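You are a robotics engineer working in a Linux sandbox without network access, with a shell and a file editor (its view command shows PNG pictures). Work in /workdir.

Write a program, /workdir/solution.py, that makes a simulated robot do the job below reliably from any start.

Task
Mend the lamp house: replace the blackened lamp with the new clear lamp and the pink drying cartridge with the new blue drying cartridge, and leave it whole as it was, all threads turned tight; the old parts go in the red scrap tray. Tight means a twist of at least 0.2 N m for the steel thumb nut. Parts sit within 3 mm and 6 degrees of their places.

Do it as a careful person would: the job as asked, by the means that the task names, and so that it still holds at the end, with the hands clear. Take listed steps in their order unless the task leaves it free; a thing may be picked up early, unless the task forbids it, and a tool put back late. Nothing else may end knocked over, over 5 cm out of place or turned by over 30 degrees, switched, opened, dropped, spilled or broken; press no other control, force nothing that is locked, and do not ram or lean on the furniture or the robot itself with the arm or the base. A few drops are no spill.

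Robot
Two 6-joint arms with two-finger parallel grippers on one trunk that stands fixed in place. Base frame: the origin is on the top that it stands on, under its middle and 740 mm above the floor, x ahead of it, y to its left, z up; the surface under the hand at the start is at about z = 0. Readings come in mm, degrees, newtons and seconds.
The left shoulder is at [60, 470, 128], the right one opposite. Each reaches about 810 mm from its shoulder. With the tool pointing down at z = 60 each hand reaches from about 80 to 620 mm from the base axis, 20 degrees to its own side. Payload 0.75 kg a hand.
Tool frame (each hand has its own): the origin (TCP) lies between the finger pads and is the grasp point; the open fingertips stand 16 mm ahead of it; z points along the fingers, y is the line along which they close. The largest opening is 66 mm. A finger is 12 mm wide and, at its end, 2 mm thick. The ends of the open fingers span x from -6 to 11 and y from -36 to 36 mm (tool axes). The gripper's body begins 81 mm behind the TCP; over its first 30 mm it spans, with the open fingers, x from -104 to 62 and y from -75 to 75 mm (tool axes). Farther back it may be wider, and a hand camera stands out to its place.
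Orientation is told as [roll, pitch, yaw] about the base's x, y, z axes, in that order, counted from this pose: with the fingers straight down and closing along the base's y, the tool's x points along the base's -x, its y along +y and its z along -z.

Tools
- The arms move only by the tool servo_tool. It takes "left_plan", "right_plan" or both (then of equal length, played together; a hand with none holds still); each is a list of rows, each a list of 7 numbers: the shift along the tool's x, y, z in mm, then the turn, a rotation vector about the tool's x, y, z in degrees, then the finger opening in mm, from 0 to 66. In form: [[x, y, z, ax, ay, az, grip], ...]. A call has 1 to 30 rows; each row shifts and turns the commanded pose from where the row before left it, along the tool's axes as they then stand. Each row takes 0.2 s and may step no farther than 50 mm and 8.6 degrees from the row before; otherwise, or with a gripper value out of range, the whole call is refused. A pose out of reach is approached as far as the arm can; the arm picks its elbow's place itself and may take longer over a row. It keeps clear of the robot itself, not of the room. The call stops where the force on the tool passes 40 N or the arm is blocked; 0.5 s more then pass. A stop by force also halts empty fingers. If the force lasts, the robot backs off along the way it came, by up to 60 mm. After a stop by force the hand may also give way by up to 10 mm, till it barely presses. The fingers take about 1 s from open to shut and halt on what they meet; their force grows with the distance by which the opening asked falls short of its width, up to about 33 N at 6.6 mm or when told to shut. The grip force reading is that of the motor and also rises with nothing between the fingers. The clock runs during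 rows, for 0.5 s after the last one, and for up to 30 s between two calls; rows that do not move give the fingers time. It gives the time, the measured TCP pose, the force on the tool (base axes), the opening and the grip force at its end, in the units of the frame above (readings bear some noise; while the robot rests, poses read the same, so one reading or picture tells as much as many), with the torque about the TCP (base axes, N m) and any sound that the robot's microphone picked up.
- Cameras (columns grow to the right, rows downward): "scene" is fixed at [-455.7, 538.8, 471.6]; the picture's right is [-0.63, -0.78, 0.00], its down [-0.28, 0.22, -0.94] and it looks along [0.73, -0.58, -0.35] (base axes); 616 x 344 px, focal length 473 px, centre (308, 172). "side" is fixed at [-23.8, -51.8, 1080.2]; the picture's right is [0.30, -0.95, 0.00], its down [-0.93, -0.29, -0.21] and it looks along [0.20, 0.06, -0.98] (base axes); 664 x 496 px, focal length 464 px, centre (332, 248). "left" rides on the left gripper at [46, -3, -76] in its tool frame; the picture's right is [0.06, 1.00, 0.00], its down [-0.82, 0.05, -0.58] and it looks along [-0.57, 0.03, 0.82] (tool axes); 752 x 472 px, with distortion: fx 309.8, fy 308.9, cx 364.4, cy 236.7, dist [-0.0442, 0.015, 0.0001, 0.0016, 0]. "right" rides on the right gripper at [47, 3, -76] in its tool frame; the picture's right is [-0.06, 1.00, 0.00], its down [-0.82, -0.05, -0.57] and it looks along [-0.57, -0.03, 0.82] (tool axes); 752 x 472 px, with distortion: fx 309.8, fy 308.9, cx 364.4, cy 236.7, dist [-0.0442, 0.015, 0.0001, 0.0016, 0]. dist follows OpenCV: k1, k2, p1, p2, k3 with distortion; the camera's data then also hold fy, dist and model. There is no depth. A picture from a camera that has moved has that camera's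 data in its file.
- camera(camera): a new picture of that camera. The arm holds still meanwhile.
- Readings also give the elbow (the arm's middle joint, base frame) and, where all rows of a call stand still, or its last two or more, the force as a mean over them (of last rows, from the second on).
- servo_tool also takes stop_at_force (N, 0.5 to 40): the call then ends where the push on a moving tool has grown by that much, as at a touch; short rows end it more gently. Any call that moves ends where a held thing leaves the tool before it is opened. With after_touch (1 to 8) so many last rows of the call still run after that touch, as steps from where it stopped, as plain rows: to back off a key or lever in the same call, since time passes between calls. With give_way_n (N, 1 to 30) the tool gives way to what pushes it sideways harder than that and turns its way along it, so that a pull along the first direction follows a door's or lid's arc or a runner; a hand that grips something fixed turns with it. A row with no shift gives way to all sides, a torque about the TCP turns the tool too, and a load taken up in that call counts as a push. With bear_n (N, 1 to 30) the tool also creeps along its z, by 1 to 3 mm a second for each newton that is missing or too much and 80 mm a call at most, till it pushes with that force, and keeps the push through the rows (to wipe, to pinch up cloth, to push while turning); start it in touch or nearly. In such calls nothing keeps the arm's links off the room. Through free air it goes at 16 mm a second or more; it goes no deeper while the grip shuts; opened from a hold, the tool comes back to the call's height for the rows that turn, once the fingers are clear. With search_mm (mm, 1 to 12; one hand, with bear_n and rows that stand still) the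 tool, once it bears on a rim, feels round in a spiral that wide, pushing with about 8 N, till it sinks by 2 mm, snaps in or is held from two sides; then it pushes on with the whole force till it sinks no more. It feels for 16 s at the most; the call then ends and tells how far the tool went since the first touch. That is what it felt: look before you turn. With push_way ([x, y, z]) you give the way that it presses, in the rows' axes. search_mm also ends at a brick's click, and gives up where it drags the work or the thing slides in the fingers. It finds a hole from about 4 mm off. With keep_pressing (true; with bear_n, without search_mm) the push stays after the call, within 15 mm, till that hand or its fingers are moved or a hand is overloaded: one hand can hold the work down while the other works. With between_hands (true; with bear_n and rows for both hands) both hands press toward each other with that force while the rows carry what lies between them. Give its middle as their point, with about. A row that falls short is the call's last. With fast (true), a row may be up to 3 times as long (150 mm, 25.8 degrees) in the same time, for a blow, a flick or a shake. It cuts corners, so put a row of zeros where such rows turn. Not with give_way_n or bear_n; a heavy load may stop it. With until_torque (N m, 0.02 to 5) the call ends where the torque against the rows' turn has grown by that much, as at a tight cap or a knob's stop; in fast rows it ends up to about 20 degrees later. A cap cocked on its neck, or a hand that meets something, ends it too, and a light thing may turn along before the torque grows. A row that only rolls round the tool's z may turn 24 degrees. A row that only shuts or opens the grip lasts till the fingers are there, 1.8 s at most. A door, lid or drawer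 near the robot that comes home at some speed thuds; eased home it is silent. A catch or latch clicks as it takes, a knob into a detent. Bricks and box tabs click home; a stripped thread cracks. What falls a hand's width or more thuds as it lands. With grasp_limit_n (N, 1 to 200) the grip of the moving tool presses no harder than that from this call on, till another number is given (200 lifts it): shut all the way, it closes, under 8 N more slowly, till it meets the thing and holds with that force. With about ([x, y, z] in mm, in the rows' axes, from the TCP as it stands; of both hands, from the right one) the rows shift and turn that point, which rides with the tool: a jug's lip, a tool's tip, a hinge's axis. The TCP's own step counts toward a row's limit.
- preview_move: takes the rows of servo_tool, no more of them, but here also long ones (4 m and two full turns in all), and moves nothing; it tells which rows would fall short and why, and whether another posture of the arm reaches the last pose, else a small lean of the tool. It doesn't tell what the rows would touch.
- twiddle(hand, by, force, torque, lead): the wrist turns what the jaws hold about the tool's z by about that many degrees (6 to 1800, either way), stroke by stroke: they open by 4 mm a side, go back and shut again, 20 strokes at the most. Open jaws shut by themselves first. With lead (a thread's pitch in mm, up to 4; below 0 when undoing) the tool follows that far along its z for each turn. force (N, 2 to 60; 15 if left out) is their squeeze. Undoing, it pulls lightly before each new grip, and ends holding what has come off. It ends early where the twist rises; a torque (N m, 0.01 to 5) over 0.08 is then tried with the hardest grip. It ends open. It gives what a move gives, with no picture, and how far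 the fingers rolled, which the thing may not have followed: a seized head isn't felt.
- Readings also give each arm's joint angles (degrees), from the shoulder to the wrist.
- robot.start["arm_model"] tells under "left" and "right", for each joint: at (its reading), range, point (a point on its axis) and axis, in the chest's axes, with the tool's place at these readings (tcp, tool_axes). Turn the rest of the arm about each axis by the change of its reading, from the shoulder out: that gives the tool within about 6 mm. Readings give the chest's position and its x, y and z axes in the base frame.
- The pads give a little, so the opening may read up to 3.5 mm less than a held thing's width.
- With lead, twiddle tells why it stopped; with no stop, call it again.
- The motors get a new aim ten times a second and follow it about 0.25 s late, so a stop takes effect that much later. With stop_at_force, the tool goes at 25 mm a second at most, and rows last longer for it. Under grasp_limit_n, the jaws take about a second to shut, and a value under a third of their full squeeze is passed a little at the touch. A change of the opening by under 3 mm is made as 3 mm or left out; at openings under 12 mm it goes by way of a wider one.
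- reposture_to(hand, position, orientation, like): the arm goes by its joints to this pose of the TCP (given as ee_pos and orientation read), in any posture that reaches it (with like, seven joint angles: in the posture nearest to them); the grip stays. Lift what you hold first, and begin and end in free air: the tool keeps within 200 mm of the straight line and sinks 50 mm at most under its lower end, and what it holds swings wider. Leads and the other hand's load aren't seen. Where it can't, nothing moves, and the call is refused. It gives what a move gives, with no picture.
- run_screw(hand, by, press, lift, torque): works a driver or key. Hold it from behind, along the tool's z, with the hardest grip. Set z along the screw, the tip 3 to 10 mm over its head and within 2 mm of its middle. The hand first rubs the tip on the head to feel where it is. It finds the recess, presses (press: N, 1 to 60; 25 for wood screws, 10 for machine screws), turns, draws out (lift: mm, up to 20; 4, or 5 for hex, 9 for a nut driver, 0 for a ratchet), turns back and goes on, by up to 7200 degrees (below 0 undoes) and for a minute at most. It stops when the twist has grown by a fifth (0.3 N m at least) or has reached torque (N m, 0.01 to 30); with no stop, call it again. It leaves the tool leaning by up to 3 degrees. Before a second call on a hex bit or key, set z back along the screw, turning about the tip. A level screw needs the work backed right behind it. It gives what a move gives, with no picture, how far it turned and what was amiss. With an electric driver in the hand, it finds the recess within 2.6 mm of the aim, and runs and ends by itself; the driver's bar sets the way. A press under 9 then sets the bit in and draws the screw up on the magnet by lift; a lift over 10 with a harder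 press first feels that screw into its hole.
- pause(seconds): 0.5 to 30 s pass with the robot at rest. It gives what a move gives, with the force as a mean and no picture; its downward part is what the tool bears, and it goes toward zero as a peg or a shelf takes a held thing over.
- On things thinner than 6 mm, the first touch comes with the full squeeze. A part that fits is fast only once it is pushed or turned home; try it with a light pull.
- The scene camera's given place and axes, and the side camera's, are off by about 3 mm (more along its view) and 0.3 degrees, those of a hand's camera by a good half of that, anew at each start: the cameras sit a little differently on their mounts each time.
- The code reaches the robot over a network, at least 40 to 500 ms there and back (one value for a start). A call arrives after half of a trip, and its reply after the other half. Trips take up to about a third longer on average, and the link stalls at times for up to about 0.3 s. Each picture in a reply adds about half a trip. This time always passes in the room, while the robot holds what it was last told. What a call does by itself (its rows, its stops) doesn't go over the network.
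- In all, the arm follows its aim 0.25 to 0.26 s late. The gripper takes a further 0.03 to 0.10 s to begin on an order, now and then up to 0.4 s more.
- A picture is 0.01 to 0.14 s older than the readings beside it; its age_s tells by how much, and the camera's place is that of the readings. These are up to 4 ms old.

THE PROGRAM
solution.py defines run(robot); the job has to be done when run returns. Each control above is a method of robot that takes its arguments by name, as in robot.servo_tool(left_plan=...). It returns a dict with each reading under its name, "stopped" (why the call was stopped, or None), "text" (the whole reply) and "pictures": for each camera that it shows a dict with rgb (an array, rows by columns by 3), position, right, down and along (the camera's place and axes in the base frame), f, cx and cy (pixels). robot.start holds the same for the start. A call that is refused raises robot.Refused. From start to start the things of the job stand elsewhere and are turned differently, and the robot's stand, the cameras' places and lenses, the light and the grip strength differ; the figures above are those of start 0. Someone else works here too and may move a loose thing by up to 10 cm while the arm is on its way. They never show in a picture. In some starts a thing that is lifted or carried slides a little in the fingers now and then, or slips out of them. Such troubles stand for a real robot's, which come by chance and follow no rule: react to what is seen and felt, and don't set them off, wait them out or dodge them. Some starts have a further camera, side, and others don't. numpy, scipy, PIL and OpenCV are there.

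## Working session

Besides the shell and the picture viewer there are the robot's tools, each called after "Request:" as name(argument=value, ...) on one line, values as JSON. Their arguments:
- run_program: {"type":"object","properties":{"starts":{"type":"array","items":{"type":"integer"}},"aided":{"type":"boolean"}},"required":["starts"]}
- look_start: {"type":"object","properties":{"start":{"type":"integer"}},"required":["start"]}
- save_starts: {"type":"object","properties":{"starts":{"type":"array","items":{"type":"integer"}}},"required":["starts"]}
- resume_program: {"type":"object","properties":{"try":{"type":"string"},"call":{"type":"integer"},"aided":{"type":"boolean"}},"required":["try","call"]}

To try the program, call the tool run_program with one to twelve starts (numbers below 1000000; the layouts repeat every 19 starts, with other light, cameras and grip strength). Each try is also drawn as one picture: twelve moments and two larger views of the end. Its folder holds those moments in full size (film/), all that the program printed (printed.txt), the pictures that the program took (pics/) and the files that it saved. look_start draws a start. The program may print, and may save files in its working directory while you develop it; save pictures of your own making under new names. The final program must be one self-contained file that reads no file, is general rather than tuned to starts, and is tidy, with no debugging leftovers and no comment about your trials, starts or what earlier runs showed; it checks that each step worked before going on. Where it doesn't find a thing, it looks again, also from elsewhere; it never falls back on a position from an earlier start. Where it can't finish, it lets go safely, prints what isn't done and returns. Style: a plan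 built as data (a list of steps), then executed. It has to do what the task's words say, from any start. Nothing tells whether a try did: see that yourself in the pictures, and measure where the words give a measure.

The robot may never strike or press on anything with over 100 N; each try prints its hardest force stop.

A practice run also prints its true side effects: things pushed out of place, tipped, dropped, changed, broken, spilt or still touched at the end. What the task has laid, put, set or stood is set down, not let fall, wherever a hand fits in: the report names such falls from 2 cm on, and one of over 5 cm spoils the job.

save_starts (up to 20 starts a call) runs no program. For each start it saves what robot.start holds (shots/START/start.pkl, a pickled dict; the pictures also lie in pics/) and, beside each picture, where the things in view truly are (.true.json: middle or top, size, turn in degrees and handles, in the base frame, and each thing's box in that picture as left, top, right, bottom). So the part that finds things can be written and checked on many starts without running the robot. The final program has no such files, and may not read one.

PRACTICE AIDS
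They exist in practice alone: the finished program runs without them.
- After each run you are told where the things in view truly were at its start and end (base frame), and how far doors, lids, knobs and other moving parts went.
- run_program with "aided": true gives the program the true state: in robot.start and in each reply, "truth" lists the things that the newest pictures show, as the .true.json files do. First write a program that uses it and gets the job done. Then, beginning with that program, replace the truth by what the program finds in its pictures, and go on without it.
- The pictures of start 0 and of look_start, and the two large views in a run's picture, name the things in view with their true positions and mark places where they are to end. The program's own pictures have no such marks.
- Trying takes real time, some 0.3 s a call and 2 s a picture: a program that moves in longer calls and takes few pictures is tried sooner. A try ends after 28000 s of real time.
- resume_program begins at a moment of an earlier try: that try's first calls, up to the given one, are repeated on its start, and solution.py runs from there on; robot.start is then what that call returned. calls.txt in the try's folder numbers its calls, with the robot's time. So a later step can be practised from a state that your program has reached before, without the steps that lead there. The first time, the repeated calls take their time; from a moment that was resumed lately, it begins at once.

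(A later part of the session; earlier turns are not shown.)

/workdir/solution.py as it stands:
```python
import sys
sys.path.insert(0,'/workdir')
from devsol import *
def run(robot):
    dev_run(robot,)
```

```bash
cd /workdir && sed -n 1,290p src/g_job.py
```

```text
# ------------------------------------------------------------------ the job

class Mender:
    TRIES = 8

    def __init__(self, robot):
        self.arms = [Arm(robot, side) for side in ("left", "right")]
        self.room = Room(self.arms)
        self.eyes = Eyes(robot, self.room)
        self.hand, self.origin, self.last, self.bumped, self.clicks = None, None, None, False, 0

    def steps(self):
        room, eyes = self.room, self.eyes
        nuts = list(zip(room.nuts, NUT_SEATS))
        return [("raise the hands", eyes.wake),
                ("find the things", eyes.survey),
                *[(f"calibrate the {arm.side} arm", eyes.tune, arm) for arm in self.arms],
                ("bring the lamp house within reach", self.fetch_house),
                *[("take off a thumb nut", self.set_aside, nut) for nut, _ in nuts],
                ("take off the hood", self.set_aside, room.hood),
                ("tell the lamp from the cartridge", self.inspect),
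                ("put the blackened lamp in the tray", self.scrap, room.old_lamp),
                ("fit the clear lamp", self.fit, room.new_lamp, LAMP_SEAT),
                ("put the pink cartridge in the tray", self.scrap, room.old_cartridge),
                ("fit the blue cartridge", self.fit, room.new_cartridge, CARTRIDGE_SEAT),
                ("put on the hood", self.fit, room.hood, HOOD_SEAT),
                *[("put on and tighten a thumb nut", self.fit, nut, seat) for nut, seat in nuts],
                ("put the lamp house back", self.return_house),
                ("take the hands clear", self.clear)]

    # ---- steps

    def fetch_house(self):
        """Choose the hand for the nuts, and slide the lamp house the least way that lets it reach both from above."""
        room, house = self.room, self.room.house
        arm = self.hand = min(self.arms, key=lambda a: np.linalg.norm(a.kin.shoulder - house.middle)
                              - 0.2 * np.linalg.norm(a.kin.shoulder - room.tray.middle))
        if self.origin is None:
            self.origin = self.last = house.T

        def in_reach(shift, spare):
            tops = [carry(house.T @ seat, Z * 64) + shift for seat in NUT_SEATS]
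            return arm.reach([arm.spun(pose(top + spare * unit((top - arm.kin.shoulder) * (1, 1, 0)), DOWN), 0)
                              for top in tops])[3].min() > 0

        for _ in range(3):
            if in_reach(0, 0):
                return
            shifts = sorted(product(range(-120, 121, 12), range(-120, 121, 12), [0]), key=np.linalg.norm)
            shift = next((s for s in shifts if in_reach(s, 16) and room.distance(
                carry(house.T, house.hull) + np.linspace(0.3, 1, 4)[:, None, None] * s, [house]).min() > 8), None)
            if shift is None:
                break
            self.slide_house(shifted(house.T, shift))
        raise Hitch("the thumb nuts are out of reach")

    def return_house(self):
        """Undo the way that the hands have moved the lamp house, if it is worth it."""
        house = self.room.house
        for allowed in ((28, 12), (32, 20), (38, 25)):
            self.track()
            if np.less(gap(house.T, self.origin), allowed).all():
                return
            self.slide_house(self.origin)
        raise Hitch("the lamp house is not back in its place")

    def set_aside(self, part):
        room = self.room
        side = np.sign(self.hand.home[1, 3])
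        needed = (room.new_lamp, 12), (room.new_cartridge, 12), (room.house, 6)

        def costs(spots):
            crowding = sum(np.clip(1 - np.linalg.norm(spots - thing.middle, axis=1) / 260, 0, 1) * weight
                           for thing, weight in needed if thing.known)
            reach = np.linalg.norm(spots - self.hand.kin.shoulder, axis=1)
            return (np.linalg.norm(spots - room.house.middle, axis=1) / 60 + crowding
                    + np.clip((reach - 480) / 20, 0, 9) + np.clip((270 - reach) / 20, 0, 9)
                    + np.clip((160 - side * spots[:, 1]) / 60, 0, 5))

        kept = [site.T[:3, 3] for site in room.table_sites(room.hood, costs, 1)[:1] if part is not room.hood]
        self.bring(part, lambda: room.table_sites(
            part, lambda spots: costs(spots) + sum(9 * (np.linalg.norm(spots - p, axis=1) < 130) for p in kept), 60),
            lambda: part.host is None and not part.perched and part.T[2, 2] > 0.9
            and room.distance(carry(part.T, part.hull), [part]).min() > 10)

    def inspect(self):
        """The closed house looks the same from both ends; the open one tells which end is which."""
        room, arm, house = self.room, self.hand, self.room.house
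        poses, postures = room.vantages(arm, house.T[:3, 3] + Z * 45, 125)
        self.eyes.travel(arm, poses[np.argmin(np.abs(postures - arm.posture).max(1) + 1000 * poses[:, 2, 2])])
        view = arm.look()
        room.prepare([view], house)
        fits = [seek_shape(view, room.whole(house), T, (5, 5, 2, 0.7, 0.7, 3), 14, True)
                for T in (house.T, house.T @ HALF_TURN)]
        tops = [view.project(carry(fit.T @ CARTRIDGE_SEAT, Z * 48)) for fit in fits]
        pink = [view.classes["pink"][row, col] for col, row in np.round(tops).astype(int)]
        scores = [fit.share + 0.2 * p for fit, p in zip(fits, pink)]
        log("inspect", *fits, pink)
        if max(scores) < 0.5 or abs(scores[0] - scores[1]) < 0.08:
            raise Hitch("the inside of the lamp house is not clear to see")
        house.put(fits[int(np.argmax(scores))].T)
        if scores[1] > scores[0]:
            room.hood.put(room.hood.T @ HALF_TURN)
            self.origin, self.last = self.origin @ HALF_TURN, self.last @ HALF_TURN

    def scrap(self, part):
        self.bring(part, lambda: self.room.tray_sites(part), lambda: part.floor > 0)

    def fit(self, part, seat):
        self.bring(part, lambda: [self.room.house_site(part, seat)], lambda: part.host is self.room.house)
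        if part in self.room.nuts:
            self.tighten(part)
        elif part is not self.room.hood:
            self.press_home(part)

    def clear(self):
        self.eyes.travel(self.arms[0], self.arms[0].home)

    # ---- sliding the lamp house

    def track(self):
        """When someone else has moved the lamp house, the place where it belongs moves with it."""
        now = self.room.house.T
        if max(gap(self.last, now)) > 22 and not self.bumped:
            self.origin = now @ inv(self.last) @ self.origin
        self.last, self.bumped = now, False

    def slide_house(self, goal):
        """Drag the lamp house by its handle. It yields only lengthwise, so it goes sideways or round in tacks."""
        room, arm, house = self.room, self.hand, self.room.house
        costs = [room.access(arm, house, grasp, [Site(house.T), Site(goal)])[0].sum() for grasp in house.grasps]
        if np.isinf(min(costs)):
            raise Hitch("the handle of the lamp house is out of reach")
        grasp = house.grasp = house.grasps[int(np.argmin(costs))]
        arm.grip = grasp.opening
        self.approach(arm, house, lambda: house.T @ grasp.T, room.BACK_OFF)
        self.close_in(arm, house, lambda: house.T @ grasp.T)
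        self.grip(arm, house)
        held = inv(arm.T) @ house.T
        along, across, _ = carry(inv(house.T), goal[:3, 3])
        detour = abs(across) + 2 * gap(house.T, goal)[1]
        pairs = int(detour / 20) + 1
        tack = max(detour - abs(along) / 2, 0) / pairs * np.sign(along)
        stops = [between(house.T, goal, t) @ pose(X * tack * (i % 2))
                 for i, t in enumerate(np.linspace(0, 1, 2 * pairs + 1))]
        for before, stop in zip(stops, stops[1:]):
            arm.push(stop @ inv(held), 8 * unit(stop[:3, 3] - before[:3, 3]) + 4 * Z, held[:3, 3], 3)
            log("slid", stop[:3, 3], (arm.T @ held)[:3, 3], arm)
        arm.push(arm.T, 0 * Z)
        house.put(arm.T @ held)
        house.put(flat(*house.resting()[1]))
        self.let_go(arm, grasp.opening)
        try:
            self.eyes.check(arm, house, 30)
        finally:
            self.last = house.T

    # ---- carrying

    def bring(self, part, goals, arrived):
        """Carry a part to one of the goals, with regrasps on the table where they are needed."""
        room, eyes = self.room, self.eyes
        for _ in range(6):
            if not part.known or not (part.host or part.grasp):
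                eyes.hunt(part)
            if arrived():
                return
            eyes.refresh()
            held = (part.host, part.grasp) if isinstance(part.host, Arm) else None
            sites = goals()
            for room.slack in (0.0, 1.0, 2.0):
                hop = room.plan(part, sites, self.hand, held) if sites else None
                if hop:
                    break
            else:
                thing = room.house if held or part.host else part
                arm, view = eyes.look_at(thing.middle, 150)
                if view:
                    room.refit_round(thing, eyes.check(arm, thing, 30, view))
                raise Hitch(f"there is no way to carry the {part.name} there")
            room.troubles.append((part, hop.arm, hop.grasp))
            if held:
                eyes.in_hand(hop.arm, part)
            else:
                self.pick(hop.arm, part, hop.grasp, hop.start)
            self.place(hop.arm, part, hop.site, self.target(hop, part))
            room.troubles.pop()
        raise Hitch(f"the {part.name} does not get there")

    def pick(self, arm, part, grasp, tool):
        room, eyes = self.room, self.eyes
        seated = part.host is room.house
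        screwed = seated and part in room.nuts
        watched = room.house if seated else part
        hold = inv(part.T) @ (self.over_nut(part.T, self.sweep(part.T)[1]) if screwed else tool)
        lift = room.own_site(part).lift
        arm.grip, part.grasp = grasp.opening, grasp
        self.approach(arm, part, lambda: part.T @ hold, 40 if part in room.nuts else room.BACK_OFF)
        if screwed:
            held = self.unscrew(part)
        else:
            self.close_in(arm, watched, lambda: part.T @ hold)
            held = self.grip(arm, part)
        start = pose(np.r_[arm.T[:2, 3], (part.T @ hold)[2, 3]], arm.T[:3, :3])
        seat, part.floor = part.local, 0.0
        part.put(held, arm)
        if seated and not part.stands and not self.pull(arm, part):
            arm.push(arm.T, 0 * Z)
            part.put(seat, room.house)
            self.let_go(arm, grasp.opening)
            raise Hitch(f"the {part.name} does not come out")
        arm.go(shifted(start, Z * lift), 12)
        eyes.in_hand(arm, part)

    def approach(self, arm, part, goal, back):
        """Come up to a part along the fingers, with two looks on the way."""
        watched = part.host or part
        self.eyes.travel(arm, goal() @ pose(-back * Z))
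        self.room.refit_round(watched, self.eyes.check(arm, watched, 26))
        _, room, free = self.room.clearance(arm, [goal() @ pose(-Z * d) for d in (0, 12, 24)], arm.grip, without=[part])
        log("approach", room.min(), free.min())
        if room.min() < -3 or free.min() < -2.5:
            raise Hitch(f"there is no room to take the {part.name} this way")
        for distance, within in ((back, 3), (12 + back / 2, 3), (24, 1.5)):
            arm.settle(goal() @ pose(-distance * Z), within, height=within + 2.5, tries=3)
        view = self.eyes.check(arm, watched)
        if part.host and part in self.room.nuts:
            self.eyes.lose_if_gone(part, view)

    def close_in(self, arm, watched, goal, within=1.2, point=(0, 0, 0)):
        """Go to a pose that depends on a thing's place, and look again until the two agree."""
        doubt = (2.5, 2.5, 1.5, 0.7, 0.7, 2)
        self.track()
        for _ in range(3):
            arm.settle(goal(), 0.7 * within, point, 1.2, pace=8)
            if self.room.carried_by(arm):
                self.room.refit(watched, arm.look(), 0, doubt, count=60)
            else:
                self.eyes.check(arm, watched, 10, doubt=doubt, share=0.32 if isinstance(watched, Part) else 0.45)
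            miss = carry(goal(), point) - carry(arm.T, point)
            log("miss", miss)
            if np.hypot(*miss[:2]) < within and abs(miss[2]) < 2:
                break

    def work(self, arm, end, forces, point, done=lambda: False, step=3.2):
        """Move straight up or down toward a pose, with the next force whenever the hand gets no further."""
        way, forces = Z * np.sign(end[2, 3] - arm.T[2, 3]), list(forces)

        def left():
            return (carry(end, point) - carry(arm.T, point)) @ way

        while forces and left() > 1 and not done():
            before = left()
            arm.push(shifted(end, -way * max(before - step, 0)), way * forces[0], point)
            log("work", forces[0], left(), arm)
            if arm.stopped:
                break
            if before - left() < 1.1:
                forces.pop(0)
        return left()

    def pull(self, arm, part):
        """Draw a part out of its socket. A tight one is twisted to and fro, as a hard pull would lift the house."""
        start, foot, point = arm.T, part.T[:3, 3], part.local[:3, 3]
        self.work(arm, shifted(start, Z * 15), (5, 9), point)
        for stroke in range(18):
            if part.T[2, 3] - foot[2] > 13:
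                arm.go(shifted(start, Z * 30), 5, free=False)
            rise = part.T[2, 3] - foot[2]
            if rise > 20 or arm.stopped:
                break
            for angle in (8, 4, 0):
                twisted = pose(foot + Z * (rise + 2), turn(Z * angle * (-1) ** stroke)) @ pose(-foot) @ start
                if arm.gets_to(twisted):
                    break
            arm.push(twisted, Z * (9 + 3 * (stroke // 3)), point, 2)
            log("twist", stroke, part.T[:3, 3] - foot, arm)
        return part.T[2, 3] - foot[2] > 20

    def grip(self, arm, part):
        """Shut the fingers on a part, and tell the pose that it takes between them."""
        grasp = part.grasp
        seen, meant, height = inv(arm.T) @ part.T, inv(grasp.T), carry(grasp.T, Z * 10)[2]
        arm.jaws(0)
        log("grip", part.name, arm.width)
        if not grasp.width - 4.5 < arm.width < grasp.width + 4:
            self.let_go(arm, grasp.opening)
            if part.host:
```

```bash
cd /workdir && sed -n 290,570p src/g_job.py
```

```text
            if part.host:
                self.eyes.lose_if_gone(part, arm.look())
            raise Hitch(f"the fingers missed the {part.name}")
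        axis = unit(seen[:3, 2] * (1, 0, 1) + meant[:3, 2] * Y)
        return pose(carry(seen, Z * height) * (1, 0, 1) - axis * height, swing(meant[:3, 2], axis) @ meant[:3, :3])

    def let_go(self, arm, opening, back=Room.BACK_OFF):
        """Open the fingers and draw them back; a small lift comes first, so that their tips do not drag."""
        arm.jaws(opening)
        clear = shifted(arm.T, 3 * Z)
        arm.go(clear, 5, free=False)
        arm.go(clear @ pose((0, 0, -back)), 10)

    def target(self, hop, part):
        """The pose in which a part is to be set down. If it has turned further between the fingers than the hand
        can make up for, it is set down as it hangs, and not on the lamp house."""
        arm, grasp, site = hop.arm, hop.grasp, hop.site
        meant, hanging = hop.end @ inv(grasp.T), hop.end @ part.local
        tools = [shifted(meant, Z * height) @ inv(part.local) for height in (0, site.lift)]
        _, room, free = self.room.clearance(arm, tools, arm.width, without=[part])
        if angle_between(hanging[:3, 2], meant[:3, 2]) < 12 or min(*room, *free) > 0:
            return meant
        log("askew", part.name, angle_between(hanging[:3, 2], meant[:3, 2]), room, free)
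        if site.host:
            part.grasp = Grasp(grasp.T, grasp.width, grasp.opening - grasp.width, Grasp.AWKWARD)
            raise Hitch(f"the {part.name} has turned in the hand")
        return shifted(hanging, Z * max(site.floor - carry(hanging, part.corners)[:, 2].min(), 0))

    def place(self, arm, part, site, target):
        room, eyes = self.room, self.eyes
        support, local = site.support, site.local @ inv(site.T) @ target
        if site.host and part in room.nuts:
            seat = support.T @ site.local
            local = inv(support.T) @ self.over_nut(seat, self.sweep(seat)[0]) @ inv(part.grasp.T)

        def above(height):
            return shifted(support.T @ local if support else local, Z * height) @ inv(part.local)

        if site.host and part is room.hood:
            self.peek(arm, part, above(site.lift))
        eyes.travel(arm, above(site.lift))
        view = eyes.in_hand(arm, part)
        if support and part is not room.hood:
            eyes.check(arm, support, 24, view)
        if site.host:
            return self.mount(arm, part, site.local, above)
        arm.settle(above(22), 2.0, part.local[:3, 3], 3, pace=10, tries=3)
        self.work(arm, above(0), (1.5, 3), part.local[:3, 3], step=6)
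        height = arm.T[2, 3] - above(0)[2, 3]
        log("set down", part.name, height, arm)
        if height > 7:
            room.taken.append(part.middle)
            arm.go(above(site.lift), 12)
            raise Hitch(f"something is in the way of the {part.name}")
        part.put(part.T)
        part.floor = site.floor
        arm.jaws(0, 1.5)
        self.let_go(arm, part.grasp.opening, room.BACK_OFF if part not in room.nuts else 45)
        eyes.check(arm, part, 20)

    # ---- putting parts on the lamp house

    def peek(self, arm, part, over):
        """The hood in the hand hides what is below it, so look at the lamp house from beside it."""
        poses = np.array([over @ pose((0, way * 75, 0)) for way in (-1, 1)])
        _, room, free = self.room.clearance(arm, poses, arm.width, part)
        self.eyes.travel(arm, poses[np.argmax(np.minimum(room, free))])
        self.eyes.check(arm, self.room.house, 24, self.eyes.in_hand(arm, part))

    def mount(self, arm, part, seat, above):
        room, eyes = self.room, self.eyes
        depth, forces = {room.hood: (12, (2, 4)), room.new_lamp: (11, (3, 7)),
                         room.new_cartridge: (13.7, (3, 8, 13, 18))}.get(part, (9, (2,)))
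        point = carry(part.local, Z * (63 if part is room.hood else 0))
        if part is room.hood:
            arm.settle(above(depth + 3), 0.5, point, pace=8, tries=10)
        else:
            arm.settle(above(depth + 20), 1.5, point, 4, tries=3)
            eyes.check(arm, room.house, 10, eyes.in_hand(arm, part))
            self.close_in(arm, room.house, lambda: above(depth + 4), 0.8, point)
        log("mark", "mount")
        self.clicks = self.heard()
        left = self.work(arm, above(-3), forces, point) - 3
        if part in room.nuts:
            return self.start_thread(part, seat)
        if left > 4:
            arm.bear(-Z, 8, search_mm=5)
            sunk = "sank" in arm.text
            log("searched", arm.stopped)
            arm.relax()
            left = self.work(arm, pose(np.r_[arm.T[:2, 3], above(-3)[2, 3]], arm.T[:3, :3]), forces, point) - 3
            if left > depth - (2 if sunk else 5):
                arm.go(above(depth + 25), 8)
                raise Hitch(f"the {part.name} does not go in")
        arm.push(arm.T, 0 * Z)
        part.put(seat, room.house)
        self.let_go(arm, part.grasp.opening - 2)
        eyes.check(arm, room.house)

    def heard(self):
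        return sum(arm.clicks for arm in self.arms)

    def press_home(self, part):
        """Press a part into its socket with the shut fingertips: the lamp till it clicks, the cartridge to its stop."""
        room, eyes, arm, tip = self.room, self.eyes, self.hand, np.array([3.4, 0, 16.1])
        clicks = part is room.new_lamp
        if clicks and self.heard() > self.clicks:
            return
        arm.grip = 0.0
        grasp = Grasp(pose(Z * part.high[2], DOWN) @ pose(-tip), 0, 0)
        hold = inv(part.T) @ room.access(arm, part, grasp, [Site(part.T)])[1][0]

        def over(height):
            return shifted(part.T @ hold, Z * height)

        eyes.travel(arm, over(45))
        eyes.check(arm, room.house, 26)
        self.close_in(arm, room.house, lambda: over(12), 1.5, tip)
        left = self.work(arm, over(-8), (4, 11, 17, 23, 29, 35), tip,
                         lambda: self.heard() > self.clicks if clicks else arm.force[2] > 29) - 8
        arm.push(arm.T, 0 * Z)
        arm.go(over(45), 10)
        log("pressed", left, self.heard() - self.clicks)
        if left < -6:
            part.lose()
            raise Hitch(f"the {part.name} is not in its socket")
        if left > 5.5 or (clicks and self.heard() == self.clicks):
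            raise Hitch(f"the {part.name} is not home")

    # ---- the thumb nuts

    def over_nut(self, T, spin):
        """The tool's pose for a nut at T, with the last joint at the given angle."""
        grasp = self.room.nuts[0].grasps[0].T
        return self.hand.spun(T @ pose(Z * grasp[2, 3], DOWN), spin) @ pose(-X * grasp[0, 3])

    def sweep(self, T):
        """The widest range of the last joint through which the hand can turn a nut at T."""
        spins = np.arange(-165, 166, 15)
        poses = [self.over_nut(T, spin) for spin in spins]
        _, _, free = self.room.clearance(self.hand, poses, 34, without=[self.room.house])
        runs = [(a, b) for a, b in product(range(len(spins)), repeat=2) if a + 4 <= b and (free[a:b + 1] > 0).all()]
        if not runs:
            raise Hitch("there is no room to turn a thumb nut")
        return spins[list(max(runs, key=lambda run: run[1] - run[0]))]

    @staticmethod
    def against_creep(nut, home):
        """The strokes make the lamp house creep, so they lean back toward where the nut was."""
        way = (home - nut.middle) * (1, 1, 0)
        return unit(way) * min(1.5 * np.linalg.norm(way), 10)

    def unscrew(self, nut):
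        """Undo a nut stroke by stroke; in the later strokes a light pull lifts it as soon as it is free."""
        arm, house, home = self.hand, self.room.house, nut.middle
        low, high = self.sweep(nut.T)
        for _ in range(int(10 * 360 / (high - low))):
            self.close_in(arm, house, lambda: self.over_nut(nut.T, high), 1.3)
            held, before, lean = self.grip(arm, nut), arm.T[2, 3], self.against_creep(nut, home)
            if nut.local[2, 3] - NUT_SEATS[0][2, 3] < 3.5:
                turned = arm.roll(low - high, (high - low) / 360, lean=lean)
            else:
                turned = arm.roll(low - high, rest=7, lean=lean, bear_n=2, push_way=[0, 0, -1])
            log("stroke", turned, arm.T[2, 3] - before, arm)
            if arm.T[2, 3] - before < 6 and (arm.T[2, 3] - before > 1.6 or nut.local[2, 3] > 100.6):
                arm.bear(Z, 3, 10)
                log("tug", arm.T[2, 3] - before, arm)
            if arm.T[2, 3] - before > 4:
                return held
            nut.local = shifted(nut.local, Z * min(-turned / 360, 102 - nut.local[2, 3]))
            arm.jaws(nut.grasp.opening - 2)
            arm.roll(high - arm.q[5])
        self.let_go(arm, nut.grasp.opening, 40)
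        raise Hitch("a thumb nut does not come off")

    def start_thread(self, nut, seat):
        """Turn a nut onto its stud, and let go of it only when a light pull shows that the thread holds."""
        arm, house = self.hand, self.room.house
        start = arm.T
        if self.room.troubles.count((nut, arm, nut.grasp)) > 2:
            arm.bear(-Z, 3, search_mm=4)
            log("searched", arm.stopped)
        turned = arm.roll(self.sweep(house.T @ seat)[1] - arm.q[5], bear_n=3, until_torque=TIGHT)
        log("first stroke", turned, arm.T[2, 3] - start[2, 3], arm)
        cocked, before = bool(arm.stopped), arm.T[2, 3]
        if not cocked:
            arm.bear(Z, 4, 10)
        log("tug", arm.T[2, 3] - before, arm)
        if cocked or arm.T[2, 3] - before > 0.9:
            if arm.T[2, 3] - before < 4:
                arm.roll(-turned - 10, rest=5, bear_n=3, push_way=[0, 0, -1])
            arm.go(pose(np.r_[arm.T[:2, 3], start[2, 3] + 25], arm.T[:3, :3]), 6)
            raise Hitch("a thumb nut does not take the thread")
        nut.put(shifted(seat, Z * (6 - turned / 360)), house)

    def tighten(self, nut):
        """Turn a nut down stroke by stroke till the twist stops it, and a short turn in a new grip stops too."""
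        arm, house, turns, stops = self.hand, self.room.house, 102 - nut.local[2, 3], 0
        (low, high), home = self.sweep(nut.T), nut.middle
        if gap(arm.T, self.over_nut(nut.T, low))[0] > 12:
            arm.grip = nut.grasp.opening
            self.approach(arm, nut, lambda: self.over_nut(nut.T, low), 40)
        while stops < 2 and turns < 9:
            angle, pace = (32, 3) if stops else (high - low, 22 if turns + (high - low) / 360 < 5.6 else 10)
            first = np.clip(arm.q[5], low, high - angle)
            arm.jaws(nut.grasp.opening - 2)
            arm.roll(first - arm.q[5])
            self.close_in(arm, house, lambda: self.over_nut(nut.T, first), 1.3)
            self.grip(arm, nut)
            lean = self.against_creep(nut, home) * (pace > 10)
            turned = arm.roll(angle, -angle / 360, 2, pace, lean, until_torque=TIGHT)
            log("stroke", turned, turns, arm)
            turns, stops = turns + turned / 360, (stops + 1) * bool(arm.stopped)
            nut.put(pose(np.r_[nut.local[:2, 3], max(102 - turns, 96)]), house)
        self.let_go(arm, nut.grasp.opening, 40)
        if turns < 5:
            self.pick(arm, nut, nut.grasp, None)
            raise Hitch("a thumb nut jams before it is down")
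        if stops < 2:
            raise Hitch("a thumb nut does not get tight")

    # ---- running the plan

    def recover(self):
        """After a hitch: note what has slipped out of a hand, back away from what was hit, find what is in doubt."""
        for arm in self.arms:
            blocked = "force" in (arm.stopped or "") or "block" in (arm.stopped or "")
            for part in self.room.carried_by(arm):
                arm.jaws(0)
                if arm.width < part.grasp.width - 7:
                    part.lose()
            loaded = self.room.carried_by(arm)
            if not loaded and not arm.grip:
                arm.jaws(min(arm.width + 12, 66))
            self.bumped |= blocked
            if blocked or self.room.clearance(arm, [arm.T], arm.width, *loaded)[2][0] < -4:
                arm.push(shifted(arm.T, 25 * (Z if loaded else -arm.T[:3, 2])), 0 * Z, pace=6)
                arm.aim = arm.read
        for thing in self.room.things:
            if thing.doubted:
                thing.doubted = False
                self.eyes.hunt(thing)

    def attempt(self, name, action, *arguments):
        for tried in range(self.TRIES):
            try:
                if tried:
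                    self.recover()
                action(*arguments)
                return True
            except (Hitch, ValueError, cv2.error) as hitch:
                print(f"{name}: {hitch}")
                log("HITCH", hitch)
        return False

    def let_go_of_all(self):
        for arm in self.arms:
            for part in self.room.carried_by(arm):
                self.bring(part, lambda: self.room.table_sites(
                    part, lambda spots: np.linalg.norm(spots - part.middle, axis=1) / 100, 60),
                    lambda: part.host is None)
        self.clear()


def run(robot):
    mender = Mender(robot)
    steps = mender.steps()
    while steps and mender.attempt(*steps[0]):
        steps.pop(0)
    if steps:
        mender.attempt("let go safely", mender.let_go_of_all)
        print("Not done: " + "; ".join(name for name, *_ in steps) + ".")
    else:
        print("The lamp house is mended.")
```

```bash
cd /workdir && cat src/d_things.py; cat devlog.py; cat build.py
```

```text
# ------------------------------------------------------------------ the things

HALF_TURN = flat(0, 0, 180)


class Thing:
    """Something that stands free, lies on another thing (perched), or is carried by the house or a hand (host)."""

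    GROUND, SPINS = "table", (0,)
    usual, sure, stands = 0, 0.5, True

    def __init__(self, name, shape, spots, low, high, rests=(np.eye(4),), cell=10, yaws=range(0, 180, 10)):
        self.name, self.shape, self.spots, self.rests, self.cell, self.yaws = name, shape, spots, rests, cell, yaws
        self.low, self.high = np.array(low, float), np.array(high, float)
        self.corners = np.array(list(product(*zip(low, high))), float)
        self.hull = np.array(list(product(*(np.linspace(a, b, 2 + int((b - a) / 28)) for a, b in zip(low, high)))))
        self.patches = [spots.resting(rest).surround(self.GROUND, carry(rest, self.corners), 1.2 * cell + 2)
                        for rest in rests]
        self.host, self.local, self.floor, self.grasp = None, None, 0.0, None
        self.last, self.doubted, self.perched, self.fallen = pose(200 * X), False, False, False

    @property
    def T(self):
        return self.local if self.host is None else self.host.T @ self.local

    @property
    def known(self):
        return self.local is not None and (not isinstance(self.host, Thing) or self.host.known)

    @property
    def middle(self):
        return carry(self.T, (self.low + self.high) / 2)

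    @property
    def place(self):
        return self.T if self.known else self.last

    def put(self, local, host=None, perched=False):
        self.host, self.local, self.perched = host, local, perched

    def lose(self):
        self.last, self.fallen = self.T, self.fallen or self.host is not None
        self.put(None)

    def face_like(self, T):
        """Of the two poses in which a thing looks the same, take the one that is nearer to T."""
        if self.yaws[-1] < 180 and self.T[:3, 0] @ T[:3, 0] < 0:
            self.local = self.local @ HALF_TURN

    def resting(self):
        """The number of the way in which it rests, and its place (x, y, yaw) on the table."""
        way = int(np.argmax([rest[2, :3] @ self.T[2, :3] for rest in self.rests]))
        level = self.T @ inv(self.rests[way])
        return way, np.r_[level[:2, 3], heading(level[:3, 0])]


class Grasp:
    """The tool's pose in a part's frame, the part's width there, and how far the jaws open for it."""

    AWKWARD = 3

    def __init__(self, T, width, play, cost=0.0):
        self.T, self.width, self.opening, self.cost = T, width, width + play, cost


class Part(Thing):
    """A round part with its origin at its lower end, gripped from above, aslant or by its ends."""

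    GROUND = "ground"
    SPINS = range(0, 360, 15)

    def __init__(self, name, shape, patches, length, width, widest, middle, sure=0.58):
        radius, self.stands = (width + widest) / 4, length < width
        lying = pose(Z * radius, turn(Y * 90) @ turn(Z * 180)) @ pose((0, 0, -length / 2))
        rests = (np.eye(4), lying, pose(Z * length, DOWN))
        super().__init__(name, shape, patches, (-widest / 2, -widest / 2, 0), (widest / 2, widest / 2, length),
                         rests, 5, range(0, 360, 20))
        self.usual, self.sure = int(not self.stands), sure
        self.grasps = [Grasp(pose((PAD, 0, length + 6), DOWN), width, 10)] if self.stands else []
        slants = ({45: 0.5, 135: 0.5, 28: 3, 60: 3, 120: 3, 152: 3} if self.stands else
                  {38: 0.2, 46: 0, 55: 0.3, 66: 0.6, 90: 0.6, 115: 3, 132: 3})
        for slant, roll, lean, along in product(slants, (0, 180), (0, -20, 20), (0, -10, 9)):
            sin, cos = np.sin(np.radians(slant)), abs(np.cos(np.radians(slant)))
            beyond = min(10, (radius - 2.5 - 5.5 * cos - (width / 2 + 4) * np.sin(np.radians(abs(lean)))) / sin)
            beyond = (4 + (slant < 90)) * (not lean) if self.stands else beyond
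            if beyond > 2 and (not along or (slant >= 66 and not self.stands)):
                held = pose(Z * (middle + along), turn(Z * lean) @ turn(Y * slant) @ DOWN @ turn(Z * roll))
                cost = slants[slant] + 0.7 * (roll == 0) + Grasp.AWKWARD * (bool(lean) + bool(along))
                self.grasps.append(Grasp(held @ pose((-3, 0, beyond - 16)), width, 9, cost))
        for roll, lean in product((90, -90), (0, -25, 25)):
            held = pose(Z * length / 2, turn(Z * lean) @ turn(Y * 90) @ DOWN @ turn(Z * roll))
            self.grasps.append(Grasp(held @ pose((-3, 0, min(radius - 4, 8) - 16)), length, 9, 4 + abs(lean) / 25))

    def resting(self):
        way = int(np.argmin([abs(rest[2, 2] - self.T[2, 2]) for rest in self.rests]))
        ahead = self.T[:3, 2] if way == 1 else self.T[:3, 0] * self.rests[way][0, 0]
        return way, np.r_[self.middle[:2], heading(ahead)]


class Hood(Thing):
    """It is carried by the faces of its handle; when it has toppled, it is stood up by the handle's ends."""

    grasps = [Grasp(flat(0, 0, yaw) @ pose((2, 0, 88), DOWN), 10, 16) for yaw in (0, 180)]
    grasps += [Grasp(pose(Z * 81, turn(X * slant) @ DOWN @ turn(Z * roll)) @ pose((-PAD, 0, -9)),
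                     34, 14, 1 + abs(abs(slant) - 45) / 25)
               for slant, roll in product((-73, -60, -45, -25, 25, 45, 60, 73), (-90, 90))]

    @staticmethod
    def tipped(sideways, endways=0):
        """Its pose on the table when it is tipped by these angles."""
        R = turn(Y * endways) @ turn(X * sideways)
        corners = np.array(list(product((-65, 65), (-29, 29), (-33, 33)))) @ R.T
        return pose(-Z * corners[:, 2].min(), R) @ pose(-33 * Z)


class House(Thing):
    grasps = [Grasp(flat(0, 0, yaw) @ pose(Z * 103, turn(Y * lean) @ DOWN) @ pose((-PAD, 0, -16)),
                    10, 16, abs(lean) / 20)
              for yaw, lean in product((0, 180), (0, -15, 15, -30, 30))]


STUDS = (-48.0, 48.0)
HOOD_SEAT, LAMP_SEAT, CARTRIDGE_SEAT = pose((0, 0, 30)), pose((-18, 0, 30.5)), pose((20.8, 0, 29.8))
NUT_SEATS = [pose((x, 0, 96)) for x in STUDS]
TRAY_FLOOR, TIGHT = 4.0, 0.21
SPUN = {spin: flat(0, 0, spin) for spin in Part.SPINS}
LEAFLET_REST = pose((0, -97, 1), turn(X * -28.4))


@lru_cache(maxsize=None)
def bare_house():
    """How the lamp house looks without its hood."""
    patches = Patches().face("grey", (-78, -39, 0, 39, 78), (-43, -25, 25, 43), [30], Z)
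    return Thing("lamp house", Shape(), patches, (-85, -50, 0), (85, 50, 30)).patches


def make_house():
    shape = Shape().box((-85, -50, 0), (85, 50, 30), "cool", 5).box((45, -60, 5), (70, -50, 25))
    shape.box((-70, 50, 5), (-45, 60, 25))
    x = LAMP_SEAT[0, 3]
    shape.rod(x, 0, 30, 41.5, 14.5).ring(x, 0, 41.5, 14.5, "light").ring(x, 0, 41.5, 8.3, "dark")
    x = CARTRIDGE_SEAT[0, 3]
    shape.rod(x, 0, 30, 43.5, 14, "dark").rim(x, 0, 43.5, 14, 1, "dark").rim(x, 0, 30, 14, -1, "dark")
    for x in STUDS:
        post = Shape(1.5).rod(x, 0, 30, 93, 4.8, "any")
        shape = shape + post.rod(x, 0, 93, 104, 3, "any").ring(x, 0, 105, 2.3, "any")
    patches = Patches().face("green", (-12, -4, 4, 12), [0], [117], Z)
    patches.face("dark top", (-26, 0, 26), (-21, 21), [96], Z).face("dark top", (-60, 60), (-24, 24), [96], Z)
    for way in (-1, 1):
        patches.face("green", (-10, 0, 10), [5 * way], [108], Y * way)
        patches.face("dark side", (-58, -40, 40, 58), [29 * way], (38, 62, 88), Y * way)
        patches.face("dark side", [65 * way], (-20, 0, 20), (38, 62, 88), X * way)
        patches.face("grey", (-78, -40, 0, 40, 78), [42 * way], [30], Z + Y * 3 * way)
        patches.face("grey", [77 * way], (-25, 0, 25), [30], Z + X * 3 * way)
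    return House("lamp house", shape, patches, (-85, -50, 0), (85, 50, 96), cell=8)


def make_hood():
    shape = Shape().box((-65, -29, 0), (65, 29, 66), "dark").box((-17, -5, 64), (17, 5, 90), "green", 2)
    patches = Patches().face("green", (-12, -4, 4, 12), [0], [87], Z)
    patches.face("dark", (-60, -26, 0, 26, 60), (-23, 23), [66], Z)
    for way in (-1, 1):
        shape.ring(48 * way, 0, 66, 3.5, "any")
        patches.face("dark", (-58, -40, 40, 58), [29 * way], (8, 32, 58), Y * way)
        patches.face("dark", [65 * way], (-20, 0, 20), (8, 32, 58), X * way)
        patches.face("green", (-10, 0, 10), [5 * way], [79], Y * way)
    return Hood("hood", shape, patches, (-65, -29, 0), (65, 29, 66), [Hood.tipped(angle) for angle in (0, 90, -90)], 8)


def make_nut(name):
    shape = Shape(1.5).rod(0, 0, 0, 4.5, 8).rod(0, 0, 4.5, 17, 12.65, "neutral").ring(0, 0, 4.5, 12.65, "neutral")
    shape.ring(0, 0, 17, 12.6, "steel").ring(0, 0, 17, 3.4, "dark")
    shape.ring(0, 0, 0, 8, "any").ring(0, 0, 0, 3.4, "dark")
    patches = Patches().disc("pale", 8, 17).disc("pale", 8, 0, -1).barrel("grey", 12.7, (5, 12))
    return Part(name, shape, patches, 17, 25.4, 25.4, 10)


def make_lamp(name, clear):
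    shape = Shape(1.5).rod(0, 0, 1, 11.2, 7.85, "brass").rim(0, 0, 0.2, 7.2, -1, "brass")
    shape.rod(0, 0, 11.2, 19.2, 14.8, "neutral").rim(0, 0, 11.2, 14.8, -1, "neutral").ring(0, 0, 19.2, 14.8, "any")
    tone = "neutral" if clear else "dark"
    shape.rod(0, 0, 19.2, 51, 14, tone, clear).rim(0, 0, 51, 14, 1, tone)
    shape.rod(0, 0, 51, 56, 9, None, clear).rim(0, 0, 56, 9, 1, tone)
    if clear:
        shape.rod(0, 0, 25, 45, 7.5, "any").ring(0, 0, 45, 7.5, "any")
    colour = "grey" if clear else "dark"
    patches = Patches().barrel("brass", 7.65, (2, 5, 8)).disc("brass", 4, 0, -1)
    patches.barrel(colour, 13.1, (24, 31, 38, 45, 51)).disc(colour, 6, 56)
    return Part(name, shape, patches, 56, 28, 30, 35)


def make_cartridge(name, tone):
    shape = Shape(1.5).rod(0, 0, 0, 6.3, 9.8, "light").rim(0, 0, 0.5, 9.3, -1, "light")
    shape.rim(0, 0, 6.3, 9.8, -1, tone, True)
    shape.rod(0, 0, 6.3, 42, 8.8, tone).rod(0, 0, 42, 48, 10, tone).rim(0, 0, 48, 10, 1, tone)
    patches = Patches().barrel(tone, 9, (11, 20, 29, 38, 45)).disc(tone, 6, 48)
    patches.barrel("grey", 9.8, (1, 3)).disc("grey", 5, 0, -1)
    return Part(name, shape, patches, 48, 19.6, 20, 29, 0.45)


def make_holder():
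    shape = Shape().box((-100.5, -24, 0), (100.5, 24, 19))
    for way in (-1, 1):
        shape.line((-98, 24 * way, 19), (98, 24 * way, 19), Y * way, "light")
        shape.line((100.5 * way, -21, 19), (100.5 * way, 21, 19), X * way, "light")
    for x, radius in ((-77.7, 8.66), (-25.9, 10.65), (25.9, 8.66), (77.7, 10.65)):
        shape.ring(x, 0, 19, radius, "dark")
    patches = Patches().face("white", (-95, -52, 0, 52, 95), (-18, 0, 18), [19], Z)
    patches.face("dim", (-77.7, -25.9, 25.9, 77.7), (-2, 2), [19], Z)
    return Thing("holder", shape, patches, (-100.5, -24, 0), (100.5, 24, 19), cell=8)


def make_tray():
    shape = Shape().box((-84, -54, 0), (84, 54, 2)).box((-85, -55, 0), (85, 55, 30), "red", 1.5, solid=False)
    for way in (-1, 1):
        shape.box((-84, 53 * way - 1.5, 0), (84, 53 * way + 1.5, 29))
        shape.box((83 * way - 1.5, -54, 0), (83 * way + 1.5, 54, 29))
    patches = Patches().face("red", (-77, -40, 0, 40, 77), (-47, 0, 47), [28], Z)
    return Thing("tray", shape, patches, (-85, -55, 0), (85, 55, 30))


def make_leaflet():
    """The leaning board, in a frame with z up its face."""
    shape = Shape(6).box((-212, 0, 0), (212, 5, 302)).box((-170, 0, 0), (170, 90, 210))
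    shape.box((-170, 0, 0), (170, 170, 110))
    for way in (-1, 1):
        shape.line((210 * way, 0, 0), (210 * way, 0, 300), X * way, "any")
        shape.line((-210, 0, 150 + 150 * way), (210, 0, 150 + 150 * way), Z * way, "cool" if way < 0 else "any")
    patches = Patches().face("dark", (-45, -20, 0), [0], [88], -Y).face("dark", (85, 125, 165), [0], (55, 85), -Y)
    patches.face("dark", [160], [0], [215], -Y)
    patches.face("pale", (-190, -130, -70, 35, 120, 190), [0], [8], -Y).face("pale", (-170, -80, 20), [0], [240], -Y)
    patches.face("pale", (-198, 200), [0], (60, 110, 160, 230), -Y).face("pale", (-80, 30), [0], [130], -Y)
    return Thing("leaflet", shape, patches, (-210, 0, 0), (210, 0, 30), (LEAFLET_REST,), 18, range(0, 360, 8))


def robot_bodies():
    """The mast between the arms and the feet of the arms."""
    feet = Shape().rod(0, 0, 0, 45, 50).box((-34, -32, 0), (36, 32, 88))
    for y in (-470, 470):
        feet.rod(60, y, 0, 20, 108).rod(60, y, 0, 150, 70).box((-155, y - 50, 0), (0, y + 50, 60))
    return [(feet, np.eye(4)), (Shape().rod(0, 0, 0, 900, 26), MAST)]

# ---- dev only
import pickle, os, time, re
np.set_printoptions(suppress=True, linewidth=200, precision=1)
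LOG = dict(file=None, robot=None, job=None, step=0)
def fmt(x):
    if isinstance(x, Fit): return 'fit %.2f/%d' % (x.share, x.count)
    if isinstance(x, Hop): return '%s g%d c%.1f->%s%s' % (x.arm.side, round(np.degrees(np.arccos(-x.grasp.T[2, 2]))), x.grasp.cost, x.site.T[:3, 3].round(), 'H' if x.site.host else 'T' if x.site.floor else '')
    if isinstance(x, Arm):
        extra = [l for l in x.text.split('\n') if not l.startswith(('left_', 'right_', 'chest', 'time_s', 'stops so far', 'stopped in', 'heard')) and 'joints allow' not in l]
        m = re.search(x.side + r'_ft_torque: (.*)', x.text)
        return 'p%s w%.1f F%s M%s %s' % (x.T[:3, 3], x.width, x.force, m and m.group(1), ' '.join(extra)[:300])
    if isinstance(x, (float, np.floating)): return '%.2f' % x
    return str(x)
MID = {'blackened lamp': 28, 'clear lamp': 28, 'pink cartridge': 24, 'blue cartridge': 24, 'thumb nut': 8.5, 'hood': 45}
def true_of(name, T):
    r = LOG['robot']
    if not r or not r.truth or name not in MID: return ''
    c = carry(T, Z * MID[name]); ts = [t for t in r.truth if all(w in t['name'] for w in name.split())]
    if not ts: return ' T:unseen'
    t = min(ts, key=lambda t: np.linalg.norm(c - (t.get('centre') or t.get('top'))))
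    return ' T:err%s tilt %.1f/%s' % (c - (t.get('centre') or t.get('top')), angle_between(T[:3, 2], Z), t.get('tilt', 0))
def log(tag, *a):
    a = list(a)
    if tag == 'HITCH' and not isinstance(a[0], Hitch):
        import traceback; print(''.join(traceback.format_exception(a[0])[-4:]))
    if tag in ('refit', 'in hand', 'in hand again') and LOG['job'] and LOG['file']:
        j = LOG['job']
        with open('fits.pkl', 'ab') as f: pickle.dump(dict(pic=LOG['robot'].pic, tag=tag, name=a[0], fit=a[1].T, guess=a[2], arms={m.side: (m.read, m.errors, m.mount, m.width) for m in j.arms},
            things=[(t.local, t.host.side if isinstance(t.host, Arm) else t.host and 'house', t.floor) for t in j.room.things]), f)
    if len(a) > 1 and isinstance(a[-2], Fit) and isinstance(a[-1], np.ndarray):
        D = inv(a[-1]) @ a[-2].T; a[-1] = '%s %s @%s' % (D[:3, 3], turn_of(D[:3, :3]), a[-2].T[:3, 3]) + true_of(a[-3], a[-2].T)
    r = LOG['robot']
    line = '%s %s %s' % ('[%d|%s]' % (r.n, r.pic) if r else '', tag, ' '.join(fmt(x) for x in a))
    if LOG['file']: LOG['file'].write(line + '\n'); LOG['file'].flush()
    elif LOG.get('echo'): print(line)
    if tag == 'mark' and LOG['job']: snapshot(a[0])
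def snapshot(name):
    pickle.dump((LOG['robot'].n, LOG['step'], LOG['job']), open('state_%d_%s.pkl' % (LOG['robot'].n, name), 'wb'))
class Spy:
    def __init__(s, robot, n=0, blind=False):
        s.r, s.n, s.pic, s.truth, s.Refused = robot, n, '', None, robot.Refused
        s.start = dict(robot.start)
        if blind: s.start['pictures'] = {k: v for k, v in robot.start['pictures'].items() if k != 'side'}
    def __reduce__(s): return (current, ())
    def __getattr__(s, name):
        def call(**k):
            out = getattr(s.r, name)(**k); s.n += 1
            if name == 'camera':
                s.truth = out.get('truth'); fs = sorted(f for f in os.listdir('pics') if f.endswith('png')) if os.path.isdir('pics') else ['']
                if LOG['step'] == 13 and s.truth and k['camera'] == 'side': log('TRUTH', [(t['centre'][2], t.get('tilt', 0)) for t in s.truth if 'blue' in t['name'] or 'clear' in t['name']])
                s.pic = max(fs, key=lambda f: int(f.split('_')[0] or 0)).split('_')[0]
            else:
                m = re.search(r'heard.*', out.get('text', ''))
                if m or out.get('stopped'): log('!', m and m.group(0) or '', (out.get('stopped') or '').split(';')[0][:110])
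            return out
        return call
def current(): return LOG['robot']
def dev_run(robot, state=None, stop=99, blind=False, skip=(), fix=None, n=None):
    LOG['file'] = open('log.txt', 'w'); spy = LOG['robot'] = Spy(robot, 0, blind); first = 0
    if state:
        spy.n, first, job = pickle.load(open(state, 'rb'))
        class R: start = pickle.load(open('/workdir/shots/0/start.pkl', 'rb'))
        new = Mender(R)
        for a, b in [(job, new), (job.eyes, new.eyes), (job.room, new.room), *zip(job.arms, new.arms), *zip(job.room.things, new.room.things)]:
            for k, v in b.__dict__.items():
                if k not in a.__dict__ or k in ('shape', 'grasps', 'patches', 'spots', 'fixed', 'rests', 'width') and not isinstance(a, Arm): setattr(a, k, v)
        if fix:
            for a in job.arms: a.take(robot.start); a.aim = a.read
            spy.n = n; LOG['job'] = job; fix(job)
    else: job = Mender(spy)
    LOG['job'] = job; t0 = time.time()
    for k, (name, *step) in enumerate(job.steps()):
        if first <= k < stop and k not in skip:
            LOG['step'] = k; log('STEP', k, name, 'cpu %d wall %d' % (time.process_time(), time.time() - t0)); snapshot('step%d' % k)
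            if not job.attempt(name, *step): print('FAILED', k, name); break
            if k == 17: print('DONE')
            if k in (1, 3): log('WORLD', *['%s %s' % (t.name[:5], t.resting()[1].round()) if t.known else t.name + ' ?' for t in job.room.things[:6]])
    LOG['step'] = stop; snapshot('end'); print('calls', spy.n, 'wall', round(time.time() - t0), 'cpu', round(time.process_time()))
def slipped(index, side='left', T=None):
    def fix(job):
        part = job.room.things[index]; arm = [a for a in job.arms if a.side == side][0]
        part.grasp = part.grasps[0]; part.put(inv(part.grasp.T), arm); arm.grip = 0.0; job.recover()
    return fix
def dev_load(robot, state):
    LOG['file'] = open('log.txt', 'w'); spy = LOG['robot'] = Spy(robot, 0, False); LOG['echo'] = True
    spy.n, first, job = pickle.load(open(state, 'rb')); LOG['job'] = job
    return job
def show(tag, arm, *names):
    c = LOG['robot'].camera(camera=arm.side)
    print(tag, fmt(arm), 'q', arm.q.round(2).tolist(), [(t['centre'], t.get('tilt', 0)) for n in names for t in c['truth'] if n in t['name']])
import glob,sys,re
src=''.join(open(f).read() for f in sorted(glob.glob('/workdir/src/*.py')))
open('/workdir/devsol.py','w').write(src+open('/workdir/devlog.py').read())
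if len(sys.argv)>1 and sys.argv[1]=='final':
    open('/workdir/solution.py','w').write(''.join(l for l in src.splitlines(True) if not l.lstrip().startswith('log(')))
elif len(sys.argv)>1:
    open('/workdir/solution.py','w').write("import sys\nsys.path.insert(0,'/workdir')\nfrom devsol import *\ndef run(robot):\n    dev_run(robot,%s)\n"%sys.argv[1])
```

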